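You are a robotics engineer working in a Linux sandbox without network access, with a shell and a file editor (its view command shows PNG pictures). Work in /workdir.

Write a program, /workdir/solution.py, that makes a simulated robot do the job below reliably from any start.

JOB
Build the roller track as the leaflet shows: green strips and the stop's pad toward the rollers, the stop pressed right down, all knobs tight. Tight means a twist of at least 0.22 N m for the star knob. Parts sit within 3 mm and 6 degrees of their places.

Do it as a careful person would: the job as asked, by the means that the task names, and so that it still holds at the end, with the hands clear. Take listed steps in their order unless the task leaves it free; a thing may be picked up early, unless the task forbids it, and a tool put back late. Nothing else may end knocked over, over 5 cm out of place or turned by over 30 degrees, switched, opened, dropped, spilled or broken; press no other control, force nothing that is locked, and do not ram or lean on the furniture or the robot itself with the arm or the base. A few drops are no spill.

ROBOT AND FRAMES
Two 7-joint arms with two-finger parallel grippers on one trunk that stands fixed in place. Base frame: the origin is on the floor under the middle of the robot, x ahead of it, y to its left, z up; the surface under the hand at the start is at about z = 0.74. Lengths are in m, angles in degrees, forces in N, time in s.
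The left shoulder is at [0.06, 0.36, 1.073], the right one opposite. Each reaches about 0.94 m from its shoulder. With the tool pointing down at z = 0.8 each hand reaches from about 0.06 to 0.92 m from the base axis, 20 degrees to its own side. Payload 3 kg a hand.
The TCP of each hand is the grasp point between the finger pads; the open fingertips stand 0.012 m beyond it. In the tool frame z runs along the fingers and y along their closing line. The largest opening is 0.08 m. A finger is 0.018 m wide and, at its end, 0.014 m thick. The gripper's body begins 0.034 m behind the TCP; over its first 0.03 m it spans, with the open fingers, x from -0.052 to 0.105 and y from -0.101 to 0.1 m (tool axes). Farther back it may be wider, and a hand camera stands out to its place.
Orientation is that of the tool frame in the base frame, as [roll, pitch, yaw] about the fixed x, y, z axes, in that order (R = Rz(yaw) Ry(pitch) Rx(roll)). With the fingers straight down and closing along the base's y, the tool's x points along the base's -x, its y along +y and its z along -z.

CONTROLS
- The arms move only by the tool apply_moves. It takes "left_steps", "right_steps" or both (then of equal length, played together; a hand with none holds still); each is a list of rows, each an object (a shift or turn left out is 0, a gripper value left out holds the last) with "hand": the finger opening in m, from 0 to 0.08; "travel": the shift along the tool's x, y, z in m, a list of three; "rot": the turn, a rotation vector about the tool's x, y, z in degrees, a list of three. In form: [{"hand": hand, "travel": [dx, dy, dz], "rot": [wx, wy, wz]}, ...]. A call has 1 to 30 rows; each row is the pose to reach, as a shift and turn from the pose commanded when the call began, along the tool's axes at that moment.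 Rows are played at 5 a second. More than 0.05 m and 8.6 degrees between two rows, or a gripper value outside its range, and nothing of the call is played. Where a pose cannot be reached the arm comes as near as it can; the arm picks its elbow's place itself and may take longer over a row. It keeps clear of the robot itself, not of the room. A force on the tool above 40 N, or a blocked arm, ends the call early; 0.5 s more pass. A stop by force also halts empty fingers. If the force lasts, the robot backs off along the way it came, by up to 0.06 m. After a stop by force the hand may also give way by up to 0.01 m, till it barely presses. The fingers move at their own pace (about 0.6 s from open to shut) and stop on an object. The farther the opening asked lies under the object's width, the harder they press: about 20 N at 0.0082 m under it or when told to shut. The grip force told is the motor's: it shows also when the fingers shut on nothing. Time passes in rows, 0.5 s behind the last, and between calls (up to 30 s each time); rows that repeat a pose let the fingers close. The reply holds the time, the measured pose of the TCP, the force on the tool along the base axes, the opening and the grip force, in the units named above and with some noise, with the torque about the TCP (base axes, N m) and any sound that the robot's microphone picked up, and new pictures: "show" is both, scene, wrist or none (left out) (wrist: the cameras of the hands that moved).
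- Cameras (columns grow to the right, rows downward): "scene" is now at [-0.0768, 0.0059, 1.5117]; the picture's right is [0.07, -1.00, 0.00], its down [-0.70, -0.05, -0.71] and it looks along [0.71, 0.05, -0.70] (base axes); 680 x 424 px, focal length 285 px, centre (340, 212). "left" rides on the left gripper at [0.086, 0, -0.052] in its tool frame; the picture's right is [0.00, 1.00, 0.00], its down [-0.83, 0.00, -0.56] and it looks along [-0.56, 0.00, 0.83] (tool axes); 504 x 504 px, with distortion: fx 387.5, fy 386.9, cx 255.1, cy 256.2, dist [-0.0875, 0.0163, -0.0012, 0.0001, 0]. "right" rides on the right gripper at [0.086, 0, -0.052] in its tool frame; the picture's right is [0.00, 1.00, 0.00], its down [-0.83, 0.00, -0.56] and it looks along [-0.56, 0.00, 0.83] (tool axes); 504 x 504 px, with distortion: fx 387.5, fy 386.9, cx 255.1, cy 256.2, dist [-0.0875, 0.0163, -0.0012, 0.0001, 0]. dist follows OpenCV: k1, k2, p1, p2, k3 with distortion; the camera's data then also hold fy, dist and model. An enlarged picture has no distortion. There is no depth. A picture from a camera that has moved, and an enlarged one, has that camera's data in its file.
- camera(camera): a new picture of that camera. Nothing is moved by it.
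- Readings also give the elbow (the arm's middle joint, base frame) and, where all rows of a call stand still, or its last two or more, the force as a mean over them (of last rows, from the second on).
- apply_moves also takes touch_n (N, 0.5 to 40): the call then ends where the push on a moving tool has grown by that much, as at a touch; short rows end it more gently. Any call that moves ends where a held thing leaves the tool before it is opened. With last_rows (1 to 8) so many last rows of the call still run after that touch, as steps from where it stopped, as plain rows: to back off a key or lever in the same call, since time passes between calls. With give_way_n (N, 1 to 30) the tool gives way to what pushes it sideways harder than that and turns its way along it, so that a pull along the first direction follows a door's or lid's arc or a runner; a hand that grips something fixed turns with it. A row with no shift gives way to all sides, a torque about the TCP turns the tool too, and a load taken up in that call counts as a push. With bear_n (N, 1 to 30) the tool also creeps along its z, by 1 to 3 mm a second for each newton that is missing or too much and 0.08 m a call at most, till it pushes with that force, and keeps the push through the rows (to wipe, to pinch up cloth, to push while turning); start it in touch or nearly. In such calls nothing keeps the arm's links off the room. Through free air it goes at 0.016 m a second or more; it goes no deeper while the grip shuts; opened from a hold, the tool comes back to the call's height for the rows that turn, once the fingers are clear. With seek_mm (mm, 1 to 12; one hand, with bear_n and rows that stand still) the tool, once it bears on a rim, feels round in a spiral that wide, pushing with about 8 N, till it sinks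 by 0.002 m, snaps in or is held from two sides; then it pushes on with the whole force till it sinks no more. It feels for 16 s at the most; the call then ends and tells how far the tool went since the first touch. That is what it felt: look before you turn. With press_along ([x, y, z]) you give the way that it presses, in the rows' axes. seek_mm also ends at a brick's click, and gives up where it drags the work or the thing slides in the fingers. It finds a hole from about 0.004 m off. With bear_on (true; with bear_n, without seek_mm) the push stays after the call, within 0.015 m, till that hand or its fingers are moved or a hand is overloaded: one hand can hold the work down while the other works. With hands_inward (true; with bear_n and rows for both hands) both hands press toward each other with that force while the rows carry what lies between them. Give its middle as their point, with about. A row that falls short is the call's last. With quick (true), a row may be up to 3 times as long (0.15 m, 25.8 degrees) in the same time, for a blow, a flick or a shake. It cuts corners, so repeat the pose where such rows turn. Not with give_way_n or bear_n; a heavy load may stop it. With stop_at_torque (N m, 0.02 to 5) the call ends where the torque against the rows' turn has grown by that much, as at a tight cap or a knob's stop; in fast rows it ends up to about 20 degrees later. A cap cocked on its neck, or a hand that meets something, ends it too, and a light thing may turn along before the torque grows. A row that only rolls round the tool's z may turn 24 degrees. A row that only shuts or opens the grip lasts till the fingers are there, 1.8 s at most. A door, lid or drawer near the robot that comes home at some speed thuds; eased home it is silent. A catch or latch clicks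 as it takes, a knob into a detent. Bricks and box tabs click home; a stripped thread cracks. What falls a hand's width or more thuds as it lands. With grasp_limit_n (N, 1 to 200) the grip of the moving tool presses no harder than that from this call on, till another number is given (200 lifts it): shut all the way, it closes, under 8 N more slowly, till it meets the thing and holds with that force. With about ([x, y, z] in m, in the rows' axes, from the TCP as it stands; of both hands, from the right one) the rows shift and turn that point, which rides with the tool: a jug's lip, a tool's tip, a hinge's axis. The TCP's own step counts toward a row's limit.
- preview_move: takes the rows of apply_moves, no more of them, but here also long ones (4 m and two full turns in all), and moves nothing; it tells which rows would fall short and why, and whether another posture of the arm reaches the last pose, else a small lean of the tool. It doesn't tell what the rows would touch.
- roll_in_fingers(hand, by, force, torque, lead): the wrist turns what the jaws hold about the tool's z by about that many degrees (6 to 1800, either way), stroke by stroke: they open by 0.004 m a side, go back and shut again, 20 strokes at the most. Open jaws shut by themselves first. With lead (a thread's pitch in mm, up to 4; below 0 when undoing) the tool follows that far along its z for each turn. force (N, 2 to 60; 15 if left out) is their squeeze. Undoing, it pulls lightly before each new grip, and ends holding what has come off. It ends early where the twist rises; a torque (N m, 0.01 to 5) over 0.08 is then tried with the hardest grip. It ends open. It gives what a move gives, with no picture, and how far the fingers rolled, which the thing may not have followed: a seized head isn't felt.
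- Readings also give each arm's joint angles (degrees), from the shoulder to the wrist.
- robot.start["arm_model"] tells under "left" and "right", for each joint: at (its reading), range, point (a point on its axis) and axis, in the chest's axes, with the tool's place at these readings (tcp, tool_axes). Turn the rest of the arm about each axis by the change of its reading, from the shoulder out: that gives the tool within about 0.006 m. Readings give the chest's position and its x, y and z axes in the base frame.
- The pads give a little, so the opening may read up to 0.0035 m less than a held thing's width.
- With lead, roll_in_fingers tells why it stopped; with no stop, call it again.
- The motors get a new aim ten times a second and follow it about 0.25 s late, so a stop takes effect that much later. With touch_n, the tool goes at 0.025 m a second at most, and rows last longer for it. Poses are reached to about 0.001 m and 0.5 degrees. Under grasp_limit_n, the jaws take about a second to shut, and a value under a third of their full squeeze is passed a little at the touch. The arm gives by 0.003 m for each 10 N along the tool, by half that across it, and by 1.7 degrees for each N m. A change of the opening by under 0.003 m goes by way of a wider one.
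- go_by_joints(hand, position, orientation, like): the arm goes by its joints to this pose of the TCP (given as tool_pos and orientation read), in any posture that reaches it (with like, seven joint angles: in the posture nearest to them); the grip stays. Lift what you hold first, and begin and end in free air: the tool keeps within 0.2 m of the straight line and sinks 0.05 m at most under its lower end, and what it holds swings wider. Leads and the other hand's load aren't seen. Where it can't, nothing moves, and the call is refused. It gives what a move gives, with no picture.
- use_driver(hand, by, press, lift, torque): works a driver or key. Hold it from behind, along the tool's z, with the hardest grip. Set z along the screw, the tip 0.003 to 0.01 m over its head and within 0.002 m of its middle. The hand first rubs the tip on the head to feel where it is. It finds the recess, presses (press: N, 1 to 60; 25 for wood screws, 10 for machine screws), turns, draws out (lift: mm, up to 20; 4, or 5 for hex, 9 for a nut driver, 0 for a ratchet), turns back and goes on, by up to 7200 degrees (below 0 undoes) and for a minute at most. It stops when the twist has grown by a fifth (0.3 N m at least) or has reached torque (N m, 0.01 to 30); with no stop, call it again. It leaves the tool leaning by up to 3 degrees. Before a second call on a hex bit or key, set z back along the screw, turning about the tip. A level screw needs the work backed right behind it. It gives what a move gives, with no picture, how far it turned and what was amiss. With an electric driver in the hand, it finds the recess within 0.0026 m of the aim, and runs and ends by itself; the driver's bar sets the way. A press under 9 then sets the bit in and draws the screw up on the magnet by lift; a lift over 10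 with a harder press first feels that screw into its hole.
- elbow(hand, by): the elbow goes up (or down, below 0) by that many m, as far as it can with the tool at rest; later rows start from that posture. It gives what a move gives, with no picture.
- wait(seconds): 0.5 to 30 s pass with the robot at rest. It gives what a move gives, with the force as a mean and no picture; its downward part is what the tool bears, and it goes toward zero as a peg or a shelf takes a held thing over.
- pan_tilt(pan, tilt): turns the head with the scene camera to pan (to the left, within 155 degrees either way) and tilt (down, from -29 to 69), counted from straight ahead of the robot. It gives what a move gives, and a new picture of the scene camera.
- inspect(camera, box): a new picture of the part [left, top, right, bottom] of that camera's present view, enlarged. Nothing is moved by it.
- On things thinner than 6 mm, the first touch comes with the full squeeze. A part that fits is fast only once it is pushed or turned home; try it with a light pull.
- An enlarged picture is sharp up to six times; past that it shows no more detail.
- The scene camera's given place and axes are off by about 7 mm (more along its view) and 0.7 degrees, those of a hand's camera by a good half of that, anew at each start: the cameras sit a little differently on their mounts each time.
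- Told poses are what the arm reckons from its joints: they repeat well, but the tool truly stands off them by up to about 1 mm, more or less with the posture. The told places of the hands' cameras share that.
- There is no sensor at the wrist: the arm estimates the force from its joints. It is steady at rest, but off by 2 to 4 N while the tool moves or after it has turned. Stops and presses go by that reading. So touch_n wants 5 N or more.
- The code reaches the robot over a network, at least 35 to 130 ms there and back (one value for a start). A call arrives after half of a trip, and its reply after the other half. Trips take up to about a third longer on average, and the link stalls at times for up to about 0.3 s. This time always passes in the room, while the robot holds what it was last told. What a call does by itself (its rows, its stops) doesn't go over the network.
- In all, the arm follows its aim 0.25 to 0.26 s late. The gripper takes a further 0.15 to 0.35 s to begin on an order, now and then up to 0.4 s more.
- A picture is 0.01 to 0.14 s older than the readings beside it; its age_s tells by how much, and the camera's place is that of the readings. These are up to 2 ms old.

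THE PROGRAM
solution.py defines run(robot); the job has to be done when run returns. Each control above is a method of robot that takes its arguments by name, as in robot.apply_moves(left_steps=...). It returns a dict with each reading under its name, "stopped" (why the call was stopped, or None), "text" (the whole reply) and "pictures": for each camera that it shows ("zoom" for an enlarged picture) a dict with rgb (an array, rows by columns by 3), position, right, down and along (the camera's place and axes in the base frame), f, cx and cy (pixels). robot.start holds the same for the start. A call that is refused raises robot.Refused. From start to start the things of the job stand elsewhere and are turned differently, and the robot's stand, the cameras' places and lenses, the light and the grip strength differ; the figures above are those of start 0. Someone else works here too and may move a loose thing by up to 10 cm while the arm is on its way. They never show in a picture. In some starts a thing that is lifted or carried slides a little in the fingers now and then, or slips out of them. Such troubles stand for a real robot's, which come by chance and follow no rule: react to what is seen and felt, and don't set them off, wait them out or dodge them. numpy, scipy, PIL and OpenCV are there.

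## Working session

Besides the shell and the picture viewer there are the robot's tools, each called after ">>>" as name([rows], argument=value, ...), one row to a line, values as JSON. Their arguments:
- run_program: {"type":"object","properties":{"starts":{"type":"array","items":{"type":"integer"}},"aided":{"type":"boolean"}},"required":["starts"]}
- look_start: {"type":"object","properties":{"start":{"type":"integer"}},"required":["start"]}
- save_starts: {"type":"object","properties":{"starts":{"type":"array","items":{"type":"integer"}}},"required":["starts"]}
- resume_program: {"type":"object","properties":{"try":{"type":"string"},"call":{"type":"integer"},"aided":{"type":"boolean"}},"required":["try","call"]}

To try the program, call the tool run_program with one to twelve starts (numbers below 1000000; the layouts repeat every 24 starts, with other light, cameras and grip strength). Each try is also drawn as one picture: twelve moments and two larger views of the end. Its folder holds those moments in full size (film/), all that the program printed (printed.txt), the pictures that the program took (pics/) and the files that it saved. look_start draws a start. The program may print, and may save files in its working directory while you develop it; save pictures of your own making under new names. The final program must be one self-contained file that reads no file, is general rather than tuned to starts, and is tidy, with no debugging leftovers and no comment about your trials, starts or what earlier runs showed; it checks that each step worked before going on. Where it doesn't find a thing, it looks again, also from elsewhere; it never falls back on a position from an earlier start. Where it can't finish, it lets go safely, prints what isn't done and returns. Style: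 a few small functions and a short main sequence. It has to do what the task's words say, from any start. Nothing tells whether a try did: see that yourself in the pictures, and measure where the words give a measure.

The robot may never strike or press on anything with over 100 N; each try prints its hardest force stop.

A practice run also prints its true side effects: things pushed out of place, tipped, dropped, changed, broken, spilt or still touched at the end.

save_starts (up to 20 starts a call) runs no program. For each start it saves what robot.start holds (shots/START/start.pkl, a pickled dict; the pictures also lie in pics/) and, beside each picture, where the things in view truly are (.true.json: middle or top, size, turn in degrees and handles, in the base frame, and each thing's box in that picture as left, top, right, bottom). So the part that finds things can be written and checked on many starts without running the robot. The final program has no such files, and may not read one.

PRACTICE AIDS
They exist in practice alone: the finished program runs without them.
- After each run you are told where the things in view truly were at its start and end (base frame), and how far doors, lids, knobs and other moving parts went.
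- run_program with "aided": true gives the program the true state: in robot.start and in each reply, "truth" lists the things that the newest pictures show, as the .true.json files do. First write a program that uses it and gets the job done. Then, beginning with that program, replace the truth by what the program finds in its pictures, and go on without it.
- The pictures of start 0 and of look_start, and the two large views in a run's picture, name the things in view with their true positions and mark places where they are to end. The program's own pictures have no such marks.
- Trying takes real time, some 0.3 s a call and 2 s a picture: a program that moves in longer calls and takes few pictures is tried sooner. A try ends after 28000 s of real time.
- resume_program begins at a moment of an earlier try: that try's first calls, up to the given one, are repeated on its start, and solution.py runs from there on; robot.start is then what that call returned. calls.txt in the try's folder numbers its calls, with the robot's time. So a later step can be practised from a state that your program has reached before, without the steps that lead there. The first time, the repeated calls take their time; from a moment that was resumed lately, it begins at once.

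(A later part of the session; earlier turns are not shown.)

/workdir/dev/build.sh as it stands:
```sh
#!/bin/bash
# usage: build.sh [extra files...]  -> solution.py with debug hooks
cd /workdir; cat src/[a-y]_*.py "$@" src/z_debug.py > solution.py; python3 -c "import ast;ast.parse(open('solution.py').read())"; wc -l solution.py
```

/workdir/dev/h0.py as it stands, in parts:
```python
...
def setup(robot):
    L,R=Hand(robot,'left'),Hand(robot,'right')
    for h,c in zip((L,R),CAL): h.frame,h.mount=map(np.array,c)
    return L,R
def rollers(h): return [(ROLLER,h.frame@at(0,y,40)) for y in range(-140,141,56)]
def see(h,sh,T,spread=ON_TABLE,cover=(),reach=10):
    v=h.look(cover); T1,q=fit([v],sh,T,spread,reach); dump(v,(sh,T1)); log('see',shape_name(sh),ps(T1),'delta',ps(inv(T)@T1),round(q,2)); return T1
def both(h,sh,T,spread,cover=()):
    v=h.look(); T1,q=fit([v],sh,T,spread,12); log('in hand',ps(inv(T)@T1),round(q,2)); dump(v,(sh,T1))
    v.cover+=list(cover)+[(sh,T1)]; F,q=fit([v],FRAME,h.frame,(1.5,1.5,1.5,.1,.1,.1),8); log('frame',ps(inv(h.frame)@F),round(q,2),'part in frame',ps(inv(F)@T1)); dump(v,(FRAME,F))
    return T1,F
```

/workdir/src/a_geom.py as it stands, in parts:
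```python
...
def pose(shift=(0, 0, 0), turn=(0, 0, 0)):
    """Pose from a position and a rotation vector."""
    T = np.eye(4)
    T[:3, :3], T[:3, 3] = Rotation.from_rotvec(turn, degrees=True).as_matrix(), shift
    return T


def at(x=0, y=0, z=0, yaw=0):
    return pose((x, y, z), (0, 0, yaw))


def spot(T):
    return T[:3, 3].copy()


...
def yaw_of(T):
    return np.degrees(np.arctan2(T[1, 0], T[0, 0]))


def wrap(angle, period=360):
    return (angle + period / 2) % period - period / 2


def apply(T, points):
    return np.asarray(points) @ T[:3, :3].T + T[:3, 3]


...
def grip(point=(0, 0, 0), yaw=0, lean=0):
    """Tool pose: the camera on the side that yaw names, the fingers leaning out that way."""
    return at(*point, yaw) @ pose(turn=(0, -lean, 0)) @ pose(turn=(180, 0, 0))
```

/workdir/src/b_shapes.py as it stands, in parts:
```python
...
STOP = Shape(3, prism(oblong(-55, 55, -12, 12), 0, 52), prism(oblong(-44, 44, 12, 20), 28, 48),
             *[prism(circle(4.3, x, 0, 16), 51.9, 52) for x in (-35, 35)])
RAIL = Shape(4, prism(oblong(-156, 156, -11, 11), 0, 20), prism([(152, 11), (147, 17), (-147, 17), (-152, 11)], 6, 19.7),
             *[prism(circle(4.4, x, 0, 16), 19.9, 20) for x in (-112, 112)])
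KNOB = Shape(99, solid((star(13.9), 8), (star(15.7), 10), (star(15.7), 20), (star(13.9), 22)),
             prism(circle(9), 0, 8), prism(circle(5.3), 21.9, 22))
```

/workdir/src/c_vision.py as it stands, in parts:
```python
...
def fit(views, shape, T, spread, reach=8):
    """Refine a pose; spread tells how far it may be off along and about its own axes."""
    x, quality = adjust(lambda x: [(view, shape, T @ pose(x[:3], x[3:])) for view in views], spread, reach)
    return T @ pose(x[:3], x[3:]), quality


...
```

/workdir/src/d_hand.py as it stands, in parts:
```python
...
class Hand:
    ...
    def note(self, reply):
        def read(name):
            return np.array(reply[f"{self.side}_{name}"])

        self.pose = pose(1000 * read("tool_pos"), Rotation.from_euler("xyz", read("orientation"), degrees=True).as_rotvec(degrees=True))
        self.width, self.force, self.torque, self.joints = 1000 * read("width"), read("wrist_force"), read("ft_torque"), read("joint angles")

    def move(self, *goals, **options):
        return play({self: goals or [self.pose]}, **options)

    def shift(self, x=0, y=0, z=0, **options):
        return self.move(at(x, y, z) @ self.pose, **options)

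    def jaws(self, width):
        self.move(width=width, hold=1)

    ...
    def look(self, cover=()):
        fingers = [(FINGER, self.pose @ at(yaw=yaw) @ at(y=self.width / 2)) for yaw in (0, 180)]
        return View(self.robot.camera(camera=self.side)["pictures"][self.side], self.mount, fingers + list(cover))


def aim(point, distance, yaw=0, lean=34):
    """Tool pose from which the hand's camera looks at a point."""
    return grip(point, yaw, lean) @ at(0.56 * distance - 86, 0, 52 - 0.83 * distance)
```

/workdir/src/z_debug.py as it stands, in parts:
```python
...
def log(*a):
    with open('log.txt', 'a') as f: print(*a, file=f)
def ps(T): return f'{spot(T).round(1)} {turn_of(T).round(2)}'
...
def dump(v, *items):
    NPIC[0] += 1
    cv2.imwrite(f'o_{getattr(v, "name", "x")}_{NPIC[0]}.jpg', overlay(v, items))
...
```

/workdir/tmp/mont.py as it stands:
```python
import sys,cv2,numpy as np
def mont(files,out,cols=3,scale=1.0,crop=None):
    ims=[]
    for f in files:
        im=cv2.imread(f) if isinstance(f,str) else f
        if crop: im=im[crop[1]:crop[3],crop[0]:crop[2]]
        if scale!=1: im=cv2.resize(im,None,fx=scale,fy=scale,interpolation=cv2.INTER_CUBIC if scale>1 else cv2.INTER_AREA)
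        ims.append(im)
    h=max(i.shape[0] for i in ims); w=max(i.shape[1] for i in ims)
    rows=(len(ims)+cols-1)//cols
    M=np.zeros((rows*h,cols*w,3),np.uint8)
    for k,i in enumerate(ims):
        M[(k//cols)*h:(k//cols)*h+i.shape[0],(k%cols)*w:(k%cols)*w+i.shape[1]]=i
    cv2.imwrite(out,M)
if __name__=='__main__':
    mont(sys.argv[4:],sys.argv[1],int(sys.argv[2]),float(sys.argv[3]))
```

```bash
cd /workdir && ls runs runs/017_start0 runs/017_start0/film; tail -5 runs/017_start0/calls.txt; cat shots/0/pics/*scene*.true.json | head -c 3500; ls shots/0/pics pics tmp | head -80
```

```text
runs:
003_start0
004_start0
005_start0
006_start11
006_start4
006_start6
006_start8
007_start0
008_start0
009_start0
010_start0
011_start0
012_start0
013_start0
014_start0
015_start0
016_start0
017_start0

runs/017_start0:
calls.txt
film
film.png
log.txt
o_013_left_1.jpg
o_014_right_2.jpg
o_019_left_3.jpg
o_020_right_4.jpg
o_022_left_5.jpg
o_022_left_6.jpg
o_023_right_7.jpg
o_023_right_8.jpg
o_025_left_10.jpg
o_025_left_9.jpg
o_026_right_11.jpg
o_026_right_12.jpg
o_028_left_13.jpg
o_028_left_14.jpg
o_029_right_15.jpg
o_029_right_16.jpg
o_033_left_17.jpg
o_033_left_18.jpg
o_034_right_19.jpg
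o_034_right_20.jpg
pics
printed.txt
solution.py

runs/017_start0/film:
00_214s.png
01_227s.png
02_239s.png
03_239s.png
04_252s.png
05_268s.png
06_283s.png
07_299s.png
08_315s.png
09_315s.png
10_332s.png
11_335s.png
213 327.9 s apply_moves
214 328.9 s apply_moves
215 331.5 s go_by_joints
216 332.5 s apply_moves
217 335.0 s go_by_joints
{"time_s": 0.0, "things": [{"name": "steel roller", "centre": [0.714, 0.352, 0.76], "size": [0.029, 0.156, 0.029], "yaw": -75.0, "tilt": 0, "foot_top_z": [0.745, 0.774], "box": [263, 195, 272, 223]}, {"name": "steel roller", "centre": [0.743, 0.24, 0.76], "size": [0.029, 0.156, 0.029], "yaw": -75.0, "tilt": 0, "foot_top_z": [0.745, 0.774], "box": [292, 191, 303, 218]}, {"name": "steel roller", "centre": [0.813, -0.245, 0.76], "size": [0.029, 0.156, 0.029], "yaw": -86.0, "tilt": 0, "foot_top_z": [0.745, 0.774], "box": [413, 183, 427, 209]}, {"name": "steel roller", "centre": [0.817, -0.303, 0.76], "size": [0.029, 0.156, 0.029], "yaw": -86.0, "tilt": 0, "foot_top_z": [0.745, 0.774], "box": [427, 182, 442, 209]}, {"name": "brake roller", "centre": [0.729, 0.296, 0.76], "size": [0.029, 0.156, 0.029], "yaw": -75.0, "tilt": 0, "foot_top_z": [0.745, 0.774], "box": [278, 193, 287, 221]}, {"name": "steel roller", "centre": [0.82, -0.361, 0.76], "size": [0.029, 0.156, 0.029], "yaw": -86.0, "tilt": 0, "foot_top_z": [0.745, 0.774], "box": [441, 182, 457, 209]}, {"name": "guide rail", "centre": [0.554, 0.192, 0.75], "size": [0.312, 0.028, 0.02], "yaw": -85.0, "tilt": 0, "foot_top_z": [0.74, 0.76], "box": [256, 237, 347, 249]}, {"name": "guide rail", "centre": [0.606, -0.182, 0.75], "size": [0.312, 0.028, 0.02], "yaw": -92.0, "tilt": 0, "foot_top_z": [0.74, 0.76], "box": [365, 228, 456, 243]}, {"name": "star knob", "centre": [0.702, -0.508, 0.751], "size":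 [0.034, 0.032, 0.022], "yaw": -118.0, "tilt": 0, "foot_top_z": [0.74, 0.762], "box": [490, 214, 501, 222]}, {"name": "star knob", "centre": [0.66, -0.434, 0.751], "size": [0.034, 0.032, 0.022], "yaw": -118.0, "tilt": 0, "foot_top_z": [0.74, 0.762], "box": [473, 221, 483, 230]}, {"name": "star knob", "centre": [0.783, -0.434, 0.751], "size": [0.034, 0.032, 0.022], "yaw": -103.0, "tilt": 0, "foot_top_z": [0.74, 0.762], "box": [465, 198, 474, 207]}, {"name": "star knob", "centre": [0.901, -0.448, 0.751], "size": [0.034, 0.032, 0.022], "yaw": -125.0, "tilt": 0, "foot_top_z": [0.74, 0.762], "box": [461, 180, 470, 188]}, {"name": "end stop", "centre": [0.723, 0.467, 0.766], "size": [0.032, 0.11, 0.052], "yaw": -83.0, "tilt": 0, "foot_top_z": [0.74, 0.792], "box": [231, 191, 247, 219]}, {"name": "roller cradle", "centre": [0.729, 0.296, 0.749], "size": [0.168, 0.1, 0.019], "yaw": -75.0, "tilt": 0, "foot_top_z": [0.74, 0.759], "box": [261, 196, 306, 222]}, {"name": "roller cradle", "centre": [0.817, -0.303, 0.749], "size": [0.168, 0.1, 0.019], "yaw": -86.0, "tilt": 0, "foot_top_z": [0.74, 0.759], "box": [410, 187, 458, 207]}]}pics:

shots/0/pics:
000_left.json
000_left.png
000_left.true.json
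000_right.json
000_right.png
000_right.true.json
000_scene.json
000_scene.png
000_scene.true.json

tmp:
a.png
b.png
frames.npy
lay.txt
mont.py
x5.npy
x5b.npy
```

View /workdir/start0/pics/000_scene.png

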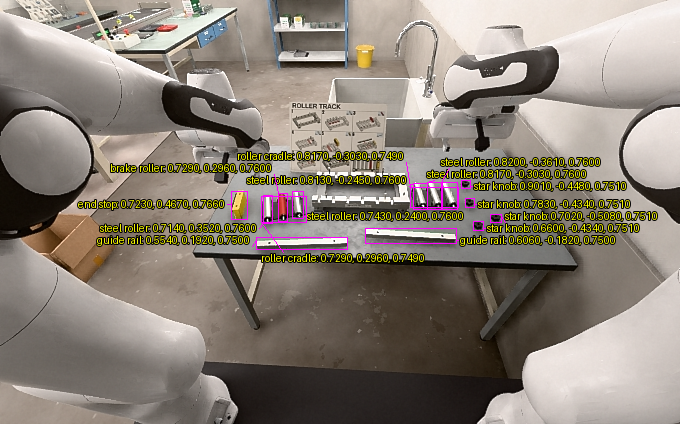

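View /workdir/runs/017_start0/film.png

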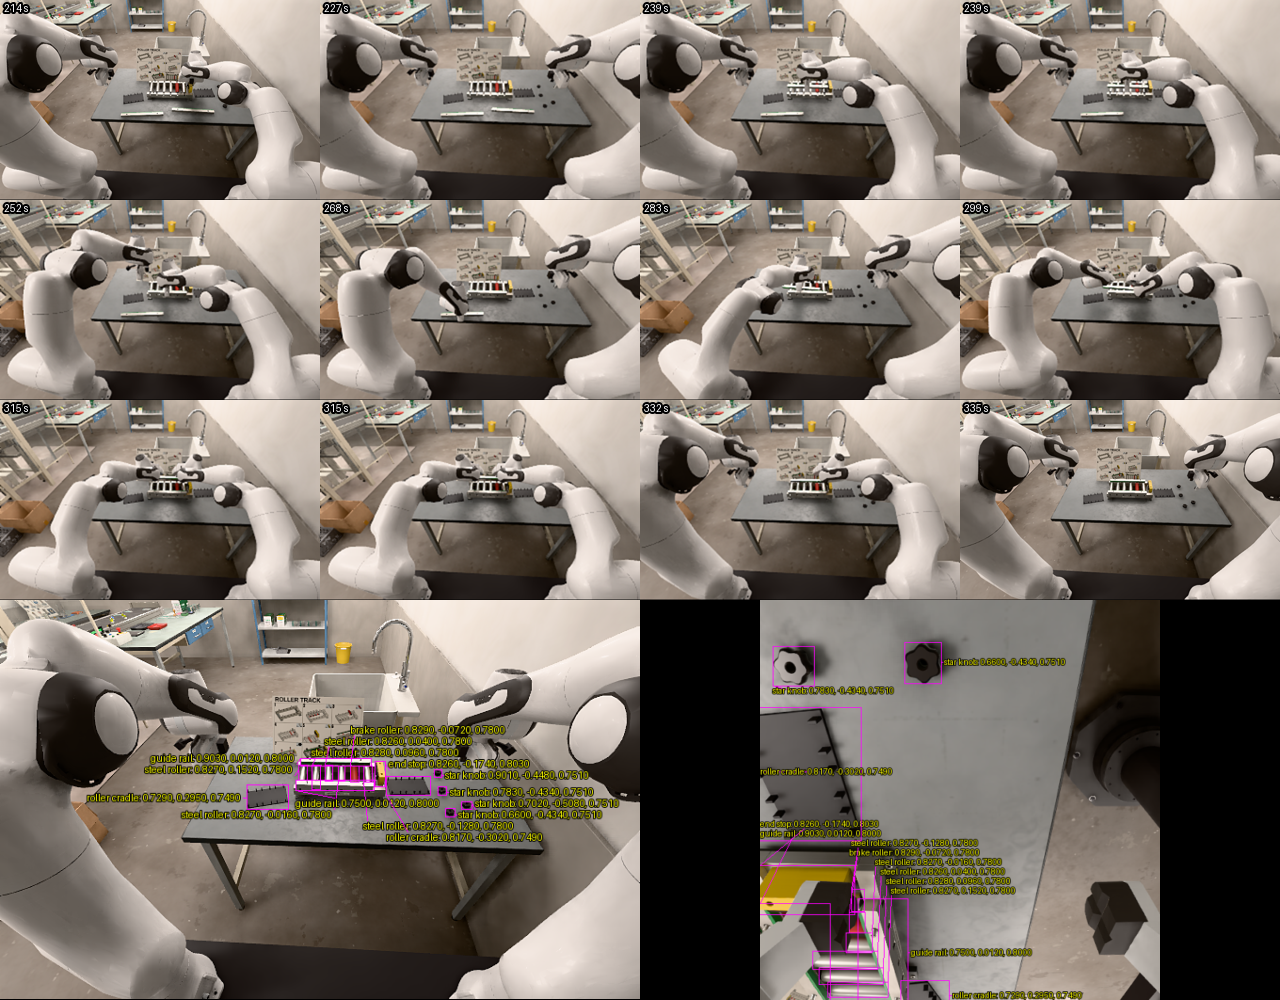

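```bash
cd /workdir && cat tmp/lay.txt | head -60; ls runs/006_start4/pics | head -40
```

```text
0 [0.5624, 0.3397, 1.0298] [0.6317, -0.2836, 1.0918] [3.9, 44.7] [0.0, 0.0001, 1.073] 285.0 387.5 387.5
     brake roller [0.729, 0.296, 0.76] -75.0 [0.029, 0.156, 0.029]
     guide rail [0.554, 0.192, 0.75] -85.0 [0.312, 0.028, 0.02]
     guide rail [0.606, -0.182, 0.75] -92.0 [0.312, 0.028, 0.02]
     star knob [0.702, -0.508, 0.751] -118.0 [0.034, 0.032, 0.022]
     star knob [0.66, -0.434, 0.751] -118.0 [0.034, 0.032, 0.022]
     star knob [0.783, -0.434, 0.751] -103.0 [0.034, 0.032, 0.022]
     star knob [0.901, -0.448, 0.751] -125.0 [0.034, 0.032, 0.022]
     end stop [0.723, 0.467, 0.766] -83.0 [0.032, 0.11, 0.052]
     roller cradle [0.729, 0.296, 0.749] -75.0 [0.168, 0.1, 0.019]
     roller cradle [0.817, -0.303, 0.749] -86.0 [0.168, 0.1, 0.019]
1 [0.5514, 0.3488, 1.0677] [0.5455, -0.128, 1.0708] [1.1, 43.5] [0.0, 0.0002, 1.0729] 336.1 387.5 387.5
     brake roller [0.774, 0.296, 0.76] -95.0 [0.029, 0.156, 0.029]
     guide rail [0.624, 0.258, 0.75] -84.0 [0.312, 0.028, 0.02]
     guide rail [0.63, -0.207, 0.75] -98.0 [0.312, 0.028, 0.02]
     star knob [0.586, -0.445, 0.751] -94.0 [0.034, 0.032, 0.022]
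     star knob [0.702, -0.359, 0.751] -100.0 [0.034, 0.032, 0.022]
     star knob [0.697, -0.45, 0.751] -97.0 [0.034, 0.032, 0.022]
     star knob [0.904, -0.47, 0.751] -72.0 [0.034, 0.032, 0.022]
     end stop [0.817, 0.468, 0.766] -121.0 [0.032, 0.11, 0.052]
     roller cradle [0.774, 0.296, 0.749] -95.0 [0.168, 0.1, 0.019]
2 [0.5895, 0.2395, 1.1134] [0.5689, -0.2165, 1.1088] [-0.9, 43.9] [-0.0, 0.0001, 1.0729] 350.2 387.5 387.5
     brake roller [0.723, 0.31, 0.76] -95.0 [0.029, 0.156, 0.029]
     guide rail [0.574, 0.295, 0.75] -92.0 [0.312, 0.028, 0.02]
     guide rail [0.552, -0.247, 0.75] -85.0 [0.312, 0.028, 0.02]
     star knob [0.68, -0.506, 0.751] -100.0 [0.034, 0.032, 0.022]
     star knob [0.716, -0.44, 0.751] -103.0 [0.034, 0.032, 0.022]
     star knob [0.847, -0.33, 0.751] -60.0 [0.034, 0.032, 0.022]
     star knob [0.91, -0.398, 0.751] -118.0 [0.034, 0.032, 0.022]
     end stop [0.854, 0.484, 0.766] -105.0 [0.032, 0.11, 0.052]
     roller cradle [0.723, 0.31, 0.749] -95.0 [0.168, 0.1, 0.019]
     roller cradle [0.716, -0.315, 0.749] -96.0 [0.168, 0.1, 0.019]
3 [0.5722, 0.3029, 1.1075] [0.601, -0.1877, 1.0501] [2.8, 45.2] [-0.0, -0.0001, 1.0731] 281.6 387.5 387.5
     brake roller [0.819, 0.305, 0.76] -116.0 [0.029, 0.156, 0.029]
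     guide rail [0.588, 0.272, 0.75] -101.0 [0.312, 0.028, 0.02]
     guide rail [0.577, -0.242, 0.75] -96.0 [0.312, 0.028, 0.02]
     star knob [0.624, -0.45, 0.751] -106.0 [0.034, 0.032, 0.022]
     star knob [0.725, -0.5, 0.751] -80.0 [0.034, 0.032, 0.022]
     star knob [0.851, -0.335, 0.751] -51.0 [0.034, 0.032, 0.022]
     star knob [0.853, -0.483, 0.751] -106.0 [0.034, 0.032, 0.022]
     end stop [0.754, 0.457, 0.766] -66.0 [0.032, 0.11, 0.052]
     roller cradle [0.713, -0.311, 0.749] -90.0 [0.168, 0.1, 0.019]
     roller cradle [0.819, 0.305, 0.749] -116.0 [0.168, 0.1, 0.019]
4 [0.5823, 0.2554, 1.0604] [0.6119, -0.2691, 1.0391] [-3.1, 44.7] [-0.0001, -0.0, 1.073] 316.9 387.5 387.5
     brake roller [0.786, 0.313, 0.76] -102.0 [0.029, 0.156, 0.029]
     guide rail [0.597, 0.291, 0.75] -68.0 [0.312, 0.028, 0.02]
     guide rail [0.589, -0.263, 0.75] -88.0 [0.312, 0.028, 0.02]
     star knob [0.649, -0.412, 0.751] -76.0 [0.034, 0.032, 0.022]
     star knob [0.708, -0.493, 0.751] -94.0 [0.034, 0.032, 0.022]
     star knob [0.799, -0.497, 0.751] -90.0 [0.034, 0.032, 0.022]
     star knob [0.893, -0.374, 0.751] -108.0 [0.034, 0.032, 0.022]
     end stop [0.826, 0.45, 0.766] -85.0 [0.032, 0.11, 0.052]
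     roller cradle [0.776, -0.319, 0.749] -93.0 [0.168, 0.1, 0.019]
     roller cradle [0.786, 0.313, 0.749] -102.0 [0.168, 0.1, 0.019]
5 [0.4952, 0.2169, 1.0885] [0.6541, -0.175, 1.1194] [0.7, 43.7] [0.0001, 0.0, 1.073] 347.2 387.5 387.5
     brake roller [0.762, 0.314, 0.76] -83.0 [0.029, 0.156, 0.029]
     guide rail [0.573, 0.246, 0.75] -94.0 [0.312, 0.028, 0.02]
     guide rail [0.586, -0.297, 0.75] -79.0 [0.312, 0.028, 0.02]
     star knob [0.737, -0.516, 0.751] -82.0 [0.034, 0.032, 0.022]
     star knob [0.714, -0.438, 0.751] -92.0 [0.034, 0.032, 0.022]
000_left.json
000_left.png
000_right.json
000_right.png
000_scene.json
000_scene.png
003_zoom.json
003_zoom.png
004_zoom.json
004_zoom.png
005_zoom.json
005_zoom.png
006_right.json
006_right.png
008_right.json
008_right.png
009_right.json
009_right.png
011_right.json
011_right.png
014_left.json
014_left.png
015_left.json
015_left.png
017_left.json
017_left.png
018_left.json
018_left.png
```

```bash
cd /workdir && cat > dev/m8.py <<'E'
def built(h): return rollers(h)+[(STOP,h.frame@at(0,-190,36)),(RAIL,h.frame@at(-79,0,50,-90)),(RAIL,h.frame@at(79,0,50,90))]
def take_knob(h,T,yaw,lean):
    h.move(aim(apply(T,(0,0,16)),170,yaw,lean+10),width=80,hold=1); T=see(h,KNOB,T,(6,6,1,.3,.3,8))
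    yaw+=wrap(yaw_of(T)-yaw,60)
    G=grip(apply(T,(0,0,16)),yaw,lean)
    h.move(at(z=35)@G,width=48); h.move(G,step=10,touch_n=10); h.jaws(0)
    T=see(h,KNOB,T,(2,2,1,1,1,5)); return inv(h.pose)@T
def run(robot):
    L,R=setup(robot); h=R
    held=take_knob(h,at(660,-434,740,-118),-90,0)
    h.shift(z=140,step=25)
    yaw=yaw_of(h.pose@held)
    S=h.frame@at(-79,-112,80,yaw)
    h.move(at(z=60)@S@inv(held),step=30); h.move(at(z=12)@S@inv(held),step=10,hold=1)
    T,F=both(h,KNOB,h.pose@held,(2,2,1,1,1,5),built(h)); held=inv(h.pose)@T
    S=F@at(-79,-112,80,yaw)
    for z in (5,3):
        h.move(at(z=z)@S@inv(held),hold=1); log('now',ps(inv(F)@h.pose@held))
    h.shift(z=-8,step=1.5,touch_n=6); log('now',ps(inv(F)@h.pose@held))
    h.move(hold=6,bear_n=6); log('now',ps(inv(F)@h.pose@held))
    both(h,KNOB,h.pose@held,(2,2,1,1,1,5),built(h))
    for i in range(10):
        r=robot.roll_in_fingers(hand='right',by=360,lead=1.25,torque=0.3); h.note(r); log(r['text'][-500:] if i==0 else '')
        v=h.look(); 
        T1,q=max((fit([v],KNOB,F@at(-79,-112,spot(inv(F)@h.pose@held)[2],y),(1,1,3,.5,.5,8),10) for y in (0,15,30,45)),key=lambda a:a[1]); dump(v,(KNOB,T1)); log('KNOB',ps(inv(F)@T1),q)
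        if r['stopped']: break
E
dev/build.sh dev/h0.py dev/m8.py
```

```text
436 solution.py
```

>>> resume_program(try="017_start0", call=217, aided=true)

```text
start 0: the program ran to its end; ended at 546 s after 31 calls; force stops 0; side effects: none; picture: runs/018_start0/film.png
truly, at the start (base frame, m): steel roller middle [0.714, 0.352, 0.76], turned -75.0 degrees; steel roller middle [0.743, 0.24, 0.76], turned -75.0 degrees; steel roller middle [0.813, -0.245, 0.76], turned -86.0 degrees; steel roller middle [0.817, -0.303, 0.76], turned -86.0 degrees; brake roller middle [0.729, 0.296, 0.76], turned -75.0 degrees; steel roller middle [0.82, -0.361, 0.76], turned -86.0 degrees; guide rail middle [0.554, 0.192, 0.75], turned -85.0 degrees; guide rail middle [0.606, -0.182, 0.75], turned -92.0 degrees; star knob middle [0.702, -0.508, 0.751], turned -118.0 degrees; star knob middle [0.66, -0.434, 0.751], turned -118.0 degrees; star knob middle [0.783, -0.434, 0.751], turned -103.0 degrees; star knob middle [0.901, -0.448, 0.751], turned -125.0 degrees; end stop middle [0.723, 0.467, 0.766], turned -83.0 degrees; roller cradle middle [0.729, 0.296, 0.749], turned -75.0 degrees; roller cradle middle [0.817, -0.303, 0.749], turned -86.0 degrees
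truly, at the end (base frame, m): steel roller middle [0.827, 0.152, 0.78], turned -90.0 degrees; steel roller middle [0.828, 0.096, 0.78], turned -90.0 degrees; steel roller middle [0.826, 0.04, 0.78], turned -90.0 degrees; steel roller middle [0.827, -0.016, 0.78], turned -90.0 degrees; brake roller middle [0.829, -0.072, 0.78], turned -90.0 degrees; steel roller middle [0.827, -0.128, 0.78], turned -90.0 degrees; guide rail middle [0.903, 0.012, 0.8], turned 90.0 degrees; guide rail middle [0.75, 0.012, 0.8], turned -90.0 degrees; star knob middle [0.702, -0.508, 0.751], turned -118.0 degrees; star knob middle [0.748, -0.1, 0.821], turned -142.0 degrees; star knob middle [0.783, -0.434, 0.751], turned -103.0 degrees; star knob middle [0.901, -0.448, 0.751], turned -125.0 degrees; end stop middle [0.826, -0.174, 0.803], turned -90.0 degrees; roller cradle middle [0.817, -0.302, 0.749], turned -86.0 degrees; roller cradle middle [0.729, 0.295, 0.749], turned -75.0 degrees; leaflet middle [1.064, 0.1, 0.873], turned -93.0 degrees
```

```bash
cd /workdir && cat runs/018*/log.txt | sed -E 's/ +/ /g' | cut -c1-420
```

```text
 #1 l 336.1 [ 620.3 399.9 1000.1] yaw 90.0 lean 0.1 F [ 1.4 -0.9 -0.4] M [-0.11 0.19 -0.44] w 80.1 0.0 q [ 18 7 -23 121 4 52 -97] 
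 #2 r 337.2 [ 620.2 -400. 1000. ] yaw -90.1 lean 0.0 F [-0.5 -1. -1.3] M [-0.16 0.09 -0.32] w 80.1 0.1 q [ 20 8 -25 121 4 52 -97] 
 #3 r 338.9 [ 659.8 -428.3 844.9] yaw -89.7 lean 9.9 F [-1. 0.9 -2.1] M [-0.35 -0.05 -0.38] w 80.1 0.2 q [ 19 31 -24 116 4 35 -96] 
see KNOB [ 659.7 -435.1 740.1] [ -0. 0. -121.23] delta [1.1 0.3 0.1] [-0. -0. -3.23] 0.33
 #5 r 340.5 [ 659.8 -433.4 792.2] yaw -61.3 lean 0.4 F [-0.5 0.4 -1.4] M [-0.05 -0.07 -0.23] w 47.9 0.1 q [ 2 35 -8 114 9 31 -132] 
 #6 r 342.6 [ 660.2 -436.4 755.1] yaw -61.6 lean 0.1 F [ 1.1 0.9 -0.5] M [-0.27 0.06 -0.03] w 47.9 0.0 q [ 0 40 -7 112 10 28 -132] 
 #7 r 344.3 [ 660.1 -436.4 755. ] yaw -61.6 lean 0.1 F [ 1.1 1.1 -0.4] M [-0.28 0.16 -0.07] w 33.3 19.7 q [ 0 40 -7 112 10 28 -132] 
see KNOB [ 659.7 -434.5 740.3] [ -0.01 -0.15 -121.51] delta [-0.5 -0.3 0.2] [ 0.11 -0.07 -0.27] 0.13
 #9 r 346.3 [ 659.5 -436.3 894.9] yaw -61.6 lean 0.2 F [ 0.4 0.5 -2.5] M [ 0.01 0.13 -0.09] w 33.3 19.2 q [ 3 23 -10 115 6 42 -130] 
 #10 r 349.4 [ 747.3 -101. 895.5] yaw -61.6 lean 0.4 F [ 0. 0.1 -1.6] M [-0.1 0. -0.23] w 33.3 19.4 q [ 23 44 -3 78 3 57 -99] 
 #11 r 351.2 [ 749.5 -101.2 845.9] yaw -62.1 lean 0.2 F [ 0. 0.6 -1.4] M [-0.1 0.12 0.01] w 33.3 19.8 q [ 24 49 -5 78 5 53 -100] 
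in hand [ 0.3 0.2 -0.1] [-0.03 -0.01 -1.33] 0.24
frame [-0.1 0.3 -0.7] [ 0.01 -0. 0.01] 0.63 part in frame [ -78.2 -112.5 92.3] [ -0.09 -0.26 -123.05]
 #13 r 352.6 [ 748.8 -101.1 839. ] yaw -60.5 lean 0.5 F [ 0. 1.4 -1.3] M [-0.29 0.07 -0.13] w 33.3 19.5 q [ 24 50 -4 78 5 53 -101] 
now [ -79. -112.4 85.4] [ 0.03 0.22 -121.45]
 #14 r 353.6 [ 748.5 -100.7 836.6] yaw -60.5 lean 0.5 F [-0.6 0.7 0. ] M [-0.3 -0.04 -0.18] w 33.3 19.9 q [ 24 50 -4 78 5 52 -101] 
now [ -79.3 -112. 83. ] [ 0.03 0.22 -121.45]
 #15 r 354.8 [748.4 -99.6 835.2] yaw -60.5 lean 0.5 F [ 0.9 -0.1 -0.3] M [0.15 0.12 0.07] w 33.3 20.4 q [ 24 50 -4 78 5 52 -101] stopped in row 3 (right hand): the force on the tool changed by as much as was asked; the commanded pose now lies on the row's line, as far along as the tool got 
now [ -79.4 -110.9 81.6] [ 0.03 0.22 -121.45]
 #16 r 356.8 [ 748.8 -100.9 833. ] yaw -60.5 lean 0.5 F [-5.8 -5.6 9.2] M [0.25 0.26 0.28] w 33.3 19.5 q [ 24 50 -4 78 5 52 -101] 
now [ -79. -112.2 79.4] [ 0.03 0.22 -121.45]
in hand [ 1.1 -0.8 -0.1] [ 0.12 0.02 -0.43] 0.24
frame [ 0.1 0.4 -0.1] [0. 0. 0.] 0.63 part in frame [ -80.4 -112.8 78.6] [ 0.13 0.12 -121.87]
 #18 r 377.2 [ 748.1 -100.3 831.9] yaw 119.4 lean 0.3 F [ 2.1 -3. -8. ] M [ 0.2 -0.1 -0.26] w 51.2 0.1 q [ 36 53 -21 77 21 54 71] {'fingers rolled': 360.0, 'strokes': 3}
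]
right_tool_pos: [0.7481, -0.1003, 0.8319]
right_orientation: [-179.9, -0.3, 119.4]
right_wrist_force: [2.1, -3.0, -8.0]
right_mean force: [1.59, -3.12, -7.77]
right_ft_torque: [0.2, -0.1, -0.26]
right_width: 0.0512
right_grip_force: 0.1
right_joint angles: [36.3, 52.6, -21.3, 77.4, 21.3, 54.0, 70.6]
right_elbow: [0.318, -0.208, 1.204]
chest position: [0.0, 0.0001, 1.073]
chest axes: [[1.0, 0.0, 0.0], [0.0, 1.0, 0.0], [0.0, 0.0, 1.0]]
head pan, tilt: [3.9, 44.7]
fingers rolled: 360.0
strokes: 3
KNOB [ -78.7 -112.8 76.9] [-0.01 -0. 25.36] 0.664
 #20 r 407.1 [ 748.2 -100.4 831.2] yaw 119.3 lean 0.6 F [ 1.7 -2.6 -7.8] M [ 0.03 -0.08 -0.19] w 51.0 0.1 q [ 32 51 -15 78 16 52 73] {'fingers rolled': 360.0, 'strokes': 3}

KNOB [ -78.6 -113. 75.6] [ 0.04 -0.02 24.47] 0.626984126984127
 #22 r 436.3 [ 748. -100.1 830. ] yaw 119.2 lean 1.0 F [ 1.9 -2.9 -7.3] M [ 0.15 -0.13 -0.16] w 50.8 0.0 q [ 30 51 -12 79 13 51 74] {'fingers rolled': 360.0, 'strokes': 3}

KNOB [ -78.7 -113. 74.4] [-0. -0.01 23.78] 0.648
 #24 r 465.6 [747.4 -99.7 828.4] yaw 118.7 lean 1.1 F [ 0.9 -4.1 -7.7] M [ 0.25 -0.11 -0.15] w 50.7 0.0 q [ 29 50 -11 79 12 50 76] {'fingers rolled': 360.0, 'strokes': 3}

KNOB [ -78.7 -112.9 72.9] [ 0.02 -0.02 22.47] 0.6349206349206349
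 #26 r 494.6 [ 747.9 -100.4 827.6] yaw 118.4 lean 1.4 F [ 1.3 -3. -6.5] M [ 0.14 -0.1 -0.02] w 50.2 0.1 q [ 28 50 -10 79 11 50 76] {'fingers rolled': 360.0, 'strokes': 3}

KNOB [ -78.6 -112.9 71.7] [ 0.08 -0.03 18.14] 0.6854838709677419
 #28 r 523.1 [ 748.1 -100.2 825.4] yaw 118.6 lean 1.4 F [ 1.7 -2.8 -7.1] M [ 0.15 0.1 -0.08] w 49.1 0.1 q [ 28 51 -10 80 11 50 76] {'fingers rolled': 360.0, 'strokes': 3}

KNOB [ -78.7 -112.8 70.7] [ 0.07 -0.03 17.84] 0.632
 #30 r 545.7 [747.9 -99.8 825.5] yaw -72.3 lean 1.4 F [ 0.9 -1.7 -1.2] M [0.37 0.09 0.01] w 49.1 0.1 q [ 5 53 21 79 -20 51 -77] the twist at the wrist rose to the torque asked for {'fingers rolled': 2.0, 'strokes': 2}

KNOB [ -79.1 -112.1 70.4] [0.05 0.02 7.31] 0.768
```

```bash
cd /workdir && ls runs/018*/o_* && python3 tmp/mont.py tmp/a.png 3 0.55 runs/018*/o_004* runs/018*/o_008* runs/018*/o_012*_3.jpg runs/018*/o_017*_5.jpg runs/018*/o_019* runs/018*/o_031*
```

```text
runs/018_start0/o_004_right_1.jpg
runs/018_start0/o_008_right_2.jpg
runs/018_start0/o_012_right_3.jpg
runs/018_start0/o_012_right_4.jpg
runs/018_start0/o_017_right_5.jpg
runs/018_start0/o_017_right_6.jpg
runs/018_start0/o_019_right_7.jpg
runs/018_start0/o_021_right_8.jpg
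runs/018_start0/o_023_right_9.jpg
runs/018_start0/o_025_right_10.jpg
runs/018_start0/o_027_right_11.jpg
runs/018_start0/o_029_right_12.jpg
runs/018_start0/o_031_right_13.jpg
```

View /workdir/tmp/a.png

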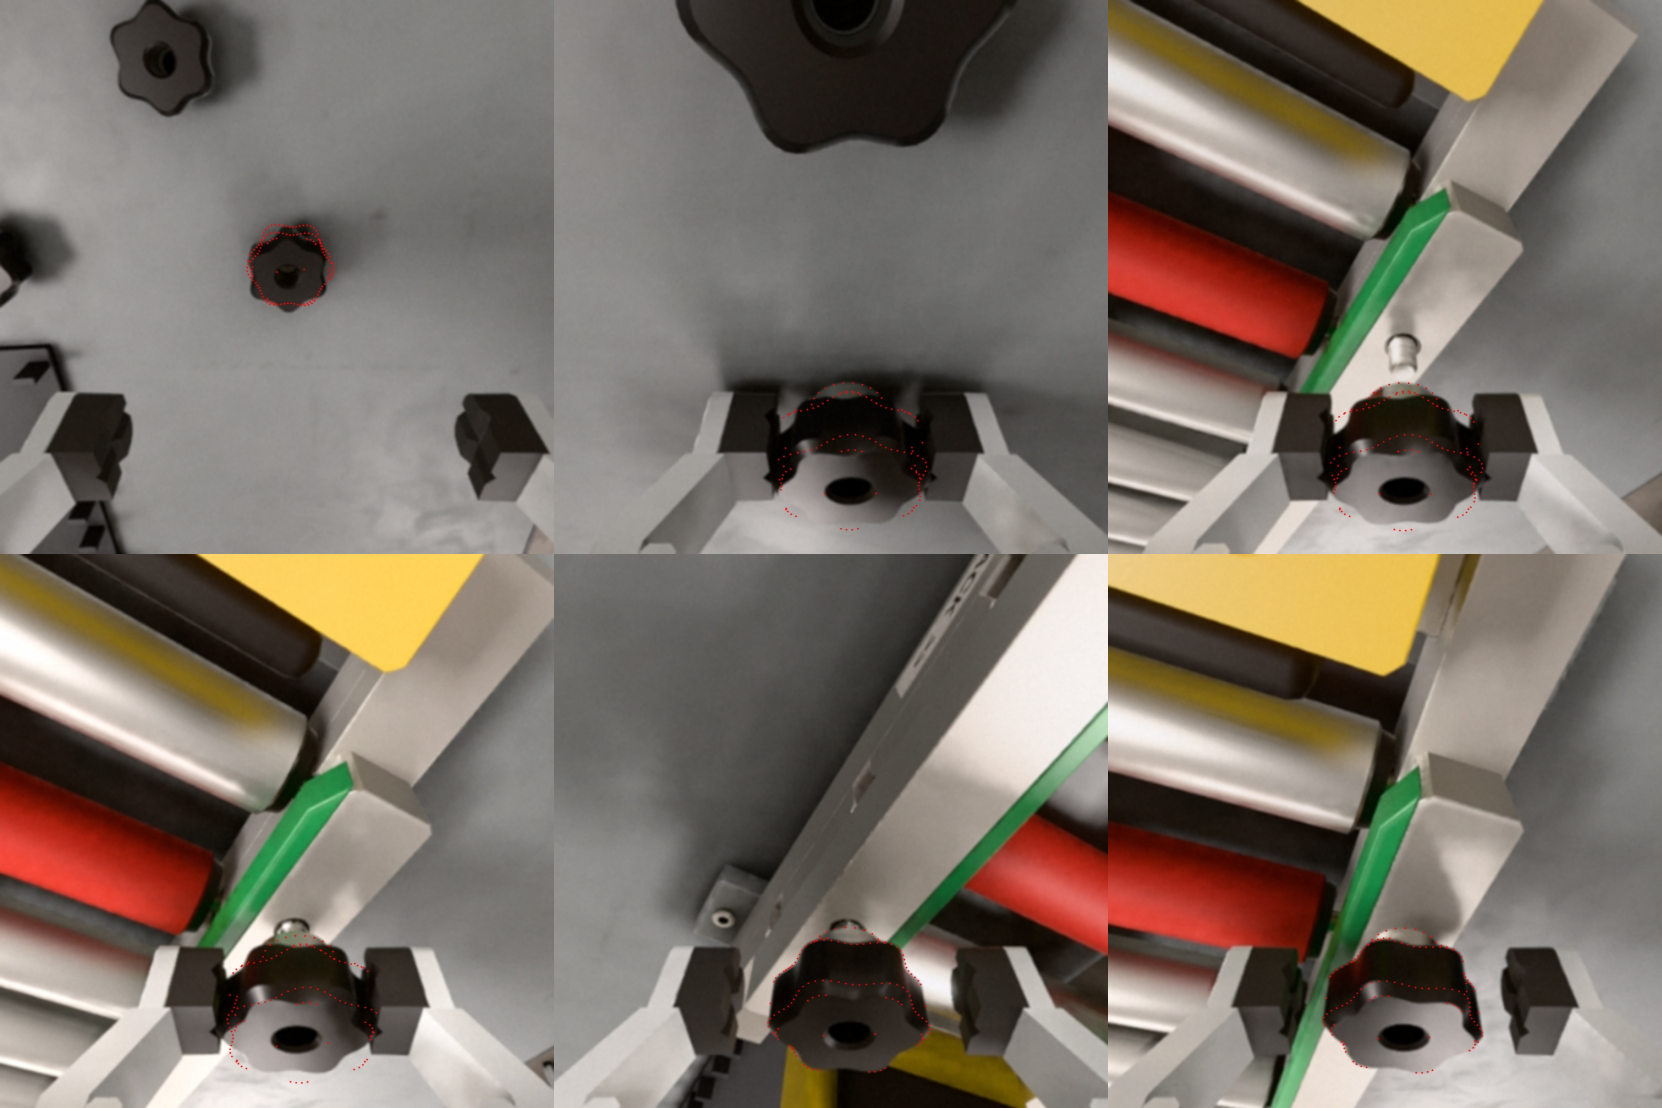

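```bash
cd /workdir && cat > dev/h1.py <<'E'
def built(h): return rollers(h)+[(STOP,h.frame@at(0,-190,36)),(RAIL,h.frame@at(-79,0,50,-90)),(RAIL,h.frame@at(79,0,50,90))]
def see_knob(h,T,spread):
    v=h.look(); T1,q=max((fit([v],KNOB,T@at(yaw=y),spread,10) for y in (0,20,-20)),key=lambda a:a[1]); dump(v,(KNOB,T1)); log('KNOB',ps(inv(T)@T1),round(q,2)); return T1
def take_knob(h,T,yaw,lean):
    h.move(aim(apply(T,(0,0,16)),200,yaw,max(lean,15)),width=80,hold=1); T=see_knob(h,T,(6,6,1,.3,.3,8))
    yaw+=wrap(yaw_of(T)-yaw,60)
    G=grip(apply(T,(0,0,19)),yaw,lean)
    h.move(at(z=35)@G,width=48); h.move(G,step=10,touch_n=10); h.jaws(0)
    T=see(h,KNOB,T,(2,2,1,1,1,5)); return inv(h.pose)@T
E
cat > dev/m9.py <<'E'
def run(robot):
    L,R=setup(robot); h=R
    h.shift(z=100)
    h.move(grip((800,-350,930),0,30))
    held=take_knob(h,at(901,-448,740,0),0,45)
    h.shift(z=140,step=25)
    yaw=yaw_of(h.pose@held)-yaw_of(h.pose)+47
    S=h.frame@at(79,-112,80,yaw)
    h.move(at(z=60)@S@inv(held),step=30); h.move(at(z=12)@S@inv(held),step=10,hold=1)
    T,F=both(h,KNOB,h.pose@held,(2,2,1,1,1,5),built(h)); held=inv(h.pose)@T
    S=F@at(79,-112,80,yaw)
    for z in (5,3):
        h.move(at(z=z)@S@inv(held),hold=1); log('now',ps(inv(F)@h.pose@held))
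    h.shift(z=-8,step=1.5,touch_n=7); log('now',ps(inv(F)@h.pose@held))
    h.move(hold=6,bear_n=6); log('now',ps(inv(F)@h.pose@held))
    both(h,KNOB,h.pose@held,(2,2,1,1,1,5),built(h))
    def stroke(a,dz,width,**k):
        return h.move(*[h.pose@held@at(0,0,dz*s,a*s)@inv(held) for s in np.linspace(0,1,9)],width=width,**k)
    for i in range(44):
        stop=stroke(-60,-1.25/6,0,stop_at_torque=0.6)
        if stop: break
        stroke(60,0,44)
        if i<2 or i%6==5: see_knob(h,F@at(79,-112,78-1.25*(i+1)/6,yaw),(1,1,3,2,2,8))
    for i in range(4): h.note(robot.wait(seconds=.5))
    see_knob(h,F@at(79,-112,70,yaw),(1,1,3,2,2,8))
    h.jaws(44)
    for i in range(4): h.note(robot.wait(seconds=.5))
    see_knob(h,F@at(79,-112,70,yaw),(1,1,3,2,2,8))
E
dev/build.sh dev/h0.py dev/h1.py dev/m9.py; tail -1 runs/018*/calls.txt
```

```text
447 solution.py
248 545.9 s camera
```

>>> resume_program(try="018_start0", call=248, aided=true)

```text
start 0: the program ran to its end; ended at 836 s after 124 calls; force stops 1, the hardest at 40 N; side effects: rt stop is still touched; picture: runs/019_start0/film.png
truly, at the start (base frame, m): steel roller middle [0.714, 0.352, 0.76], turned -75.0 degrees; steel roller middle [0.743, 0.24, 0.76], turned -75.0 degrees; steel roller middle [0.813, -0.245, 0.76], turned -86.0 degrees; steel roller middle [0.817, -0.303, 0.76], turned -86.0 degrees; brake roller middle [0.729, 0.296, 0.76], turned -75.0 degrees; steel roller middle [0.82, -0.361, 0.76], turned -86.0 degrees; guide rail middle [0.554, 0.192, 0.75], turned -85.0 degrees; guide rail middle [0.606, -0.182, 0.75], turned -92.0 degrees; star knob middle [0.702, -0.508, 0.751], turned -118.0 degrees; star knob middle [0.66, -0.434, 0.751], turned -118.0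 degrees; star knob middle [0.783, -0.434, 0.751], turned -103.0 degrees; star knob middle [0.901, -0.448, 0.751], turned -125.0 degrees; end stop middle [0.723, 0.467, 0.766], turned -83.0 degrees; roller cradle middle [0.729, 0.296, 0.749], turned -75.0 degrees; roller cradle middle [0.817, -0.303, 0.749], turned -86.0 degrees
truly, at the end (base frame, m): steel roller middle [0.827, 0.152, 0.78], turned -90.0 degrees; steel roller middle [0.828, 0.096, 0.78], turned -90.0 degrees; steel roller middle [0.826, 0.04, 0.78], turned -90.0 degrees; steel roller middle [0.827, -0.016, 0.78], turned -90.0 degrees; brake roller middle [0.829, -0.072, 0.78], turned -90.0 degrees; steel roller middle [0.827, -0.128, 0.78], turned -90.0 degrees; guide rail middle [0.903, 0.012, 0.8], turned 90.0 degrees; guide rail middle [0.75, 0.012, 0.8], turned -90.0 degrees; star knob middle [0.748, -0.1, 0.821], turned -142.0 degrees; star knob middle [0.906, -0.1, 0.821], turned -133.0 degrees; end stop middle [0.827, -0.174, 0.802], turned -90.0 degrees; roller cradle middle [0.817, -0.302, 0.749], turned -86.0 degrees; leaflet middle [1.064, 0.1, 0.873], turned -93.0 degrees; roller cradle middle [0.729, 0.295, 0.749], turned -75.0 degrees
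```

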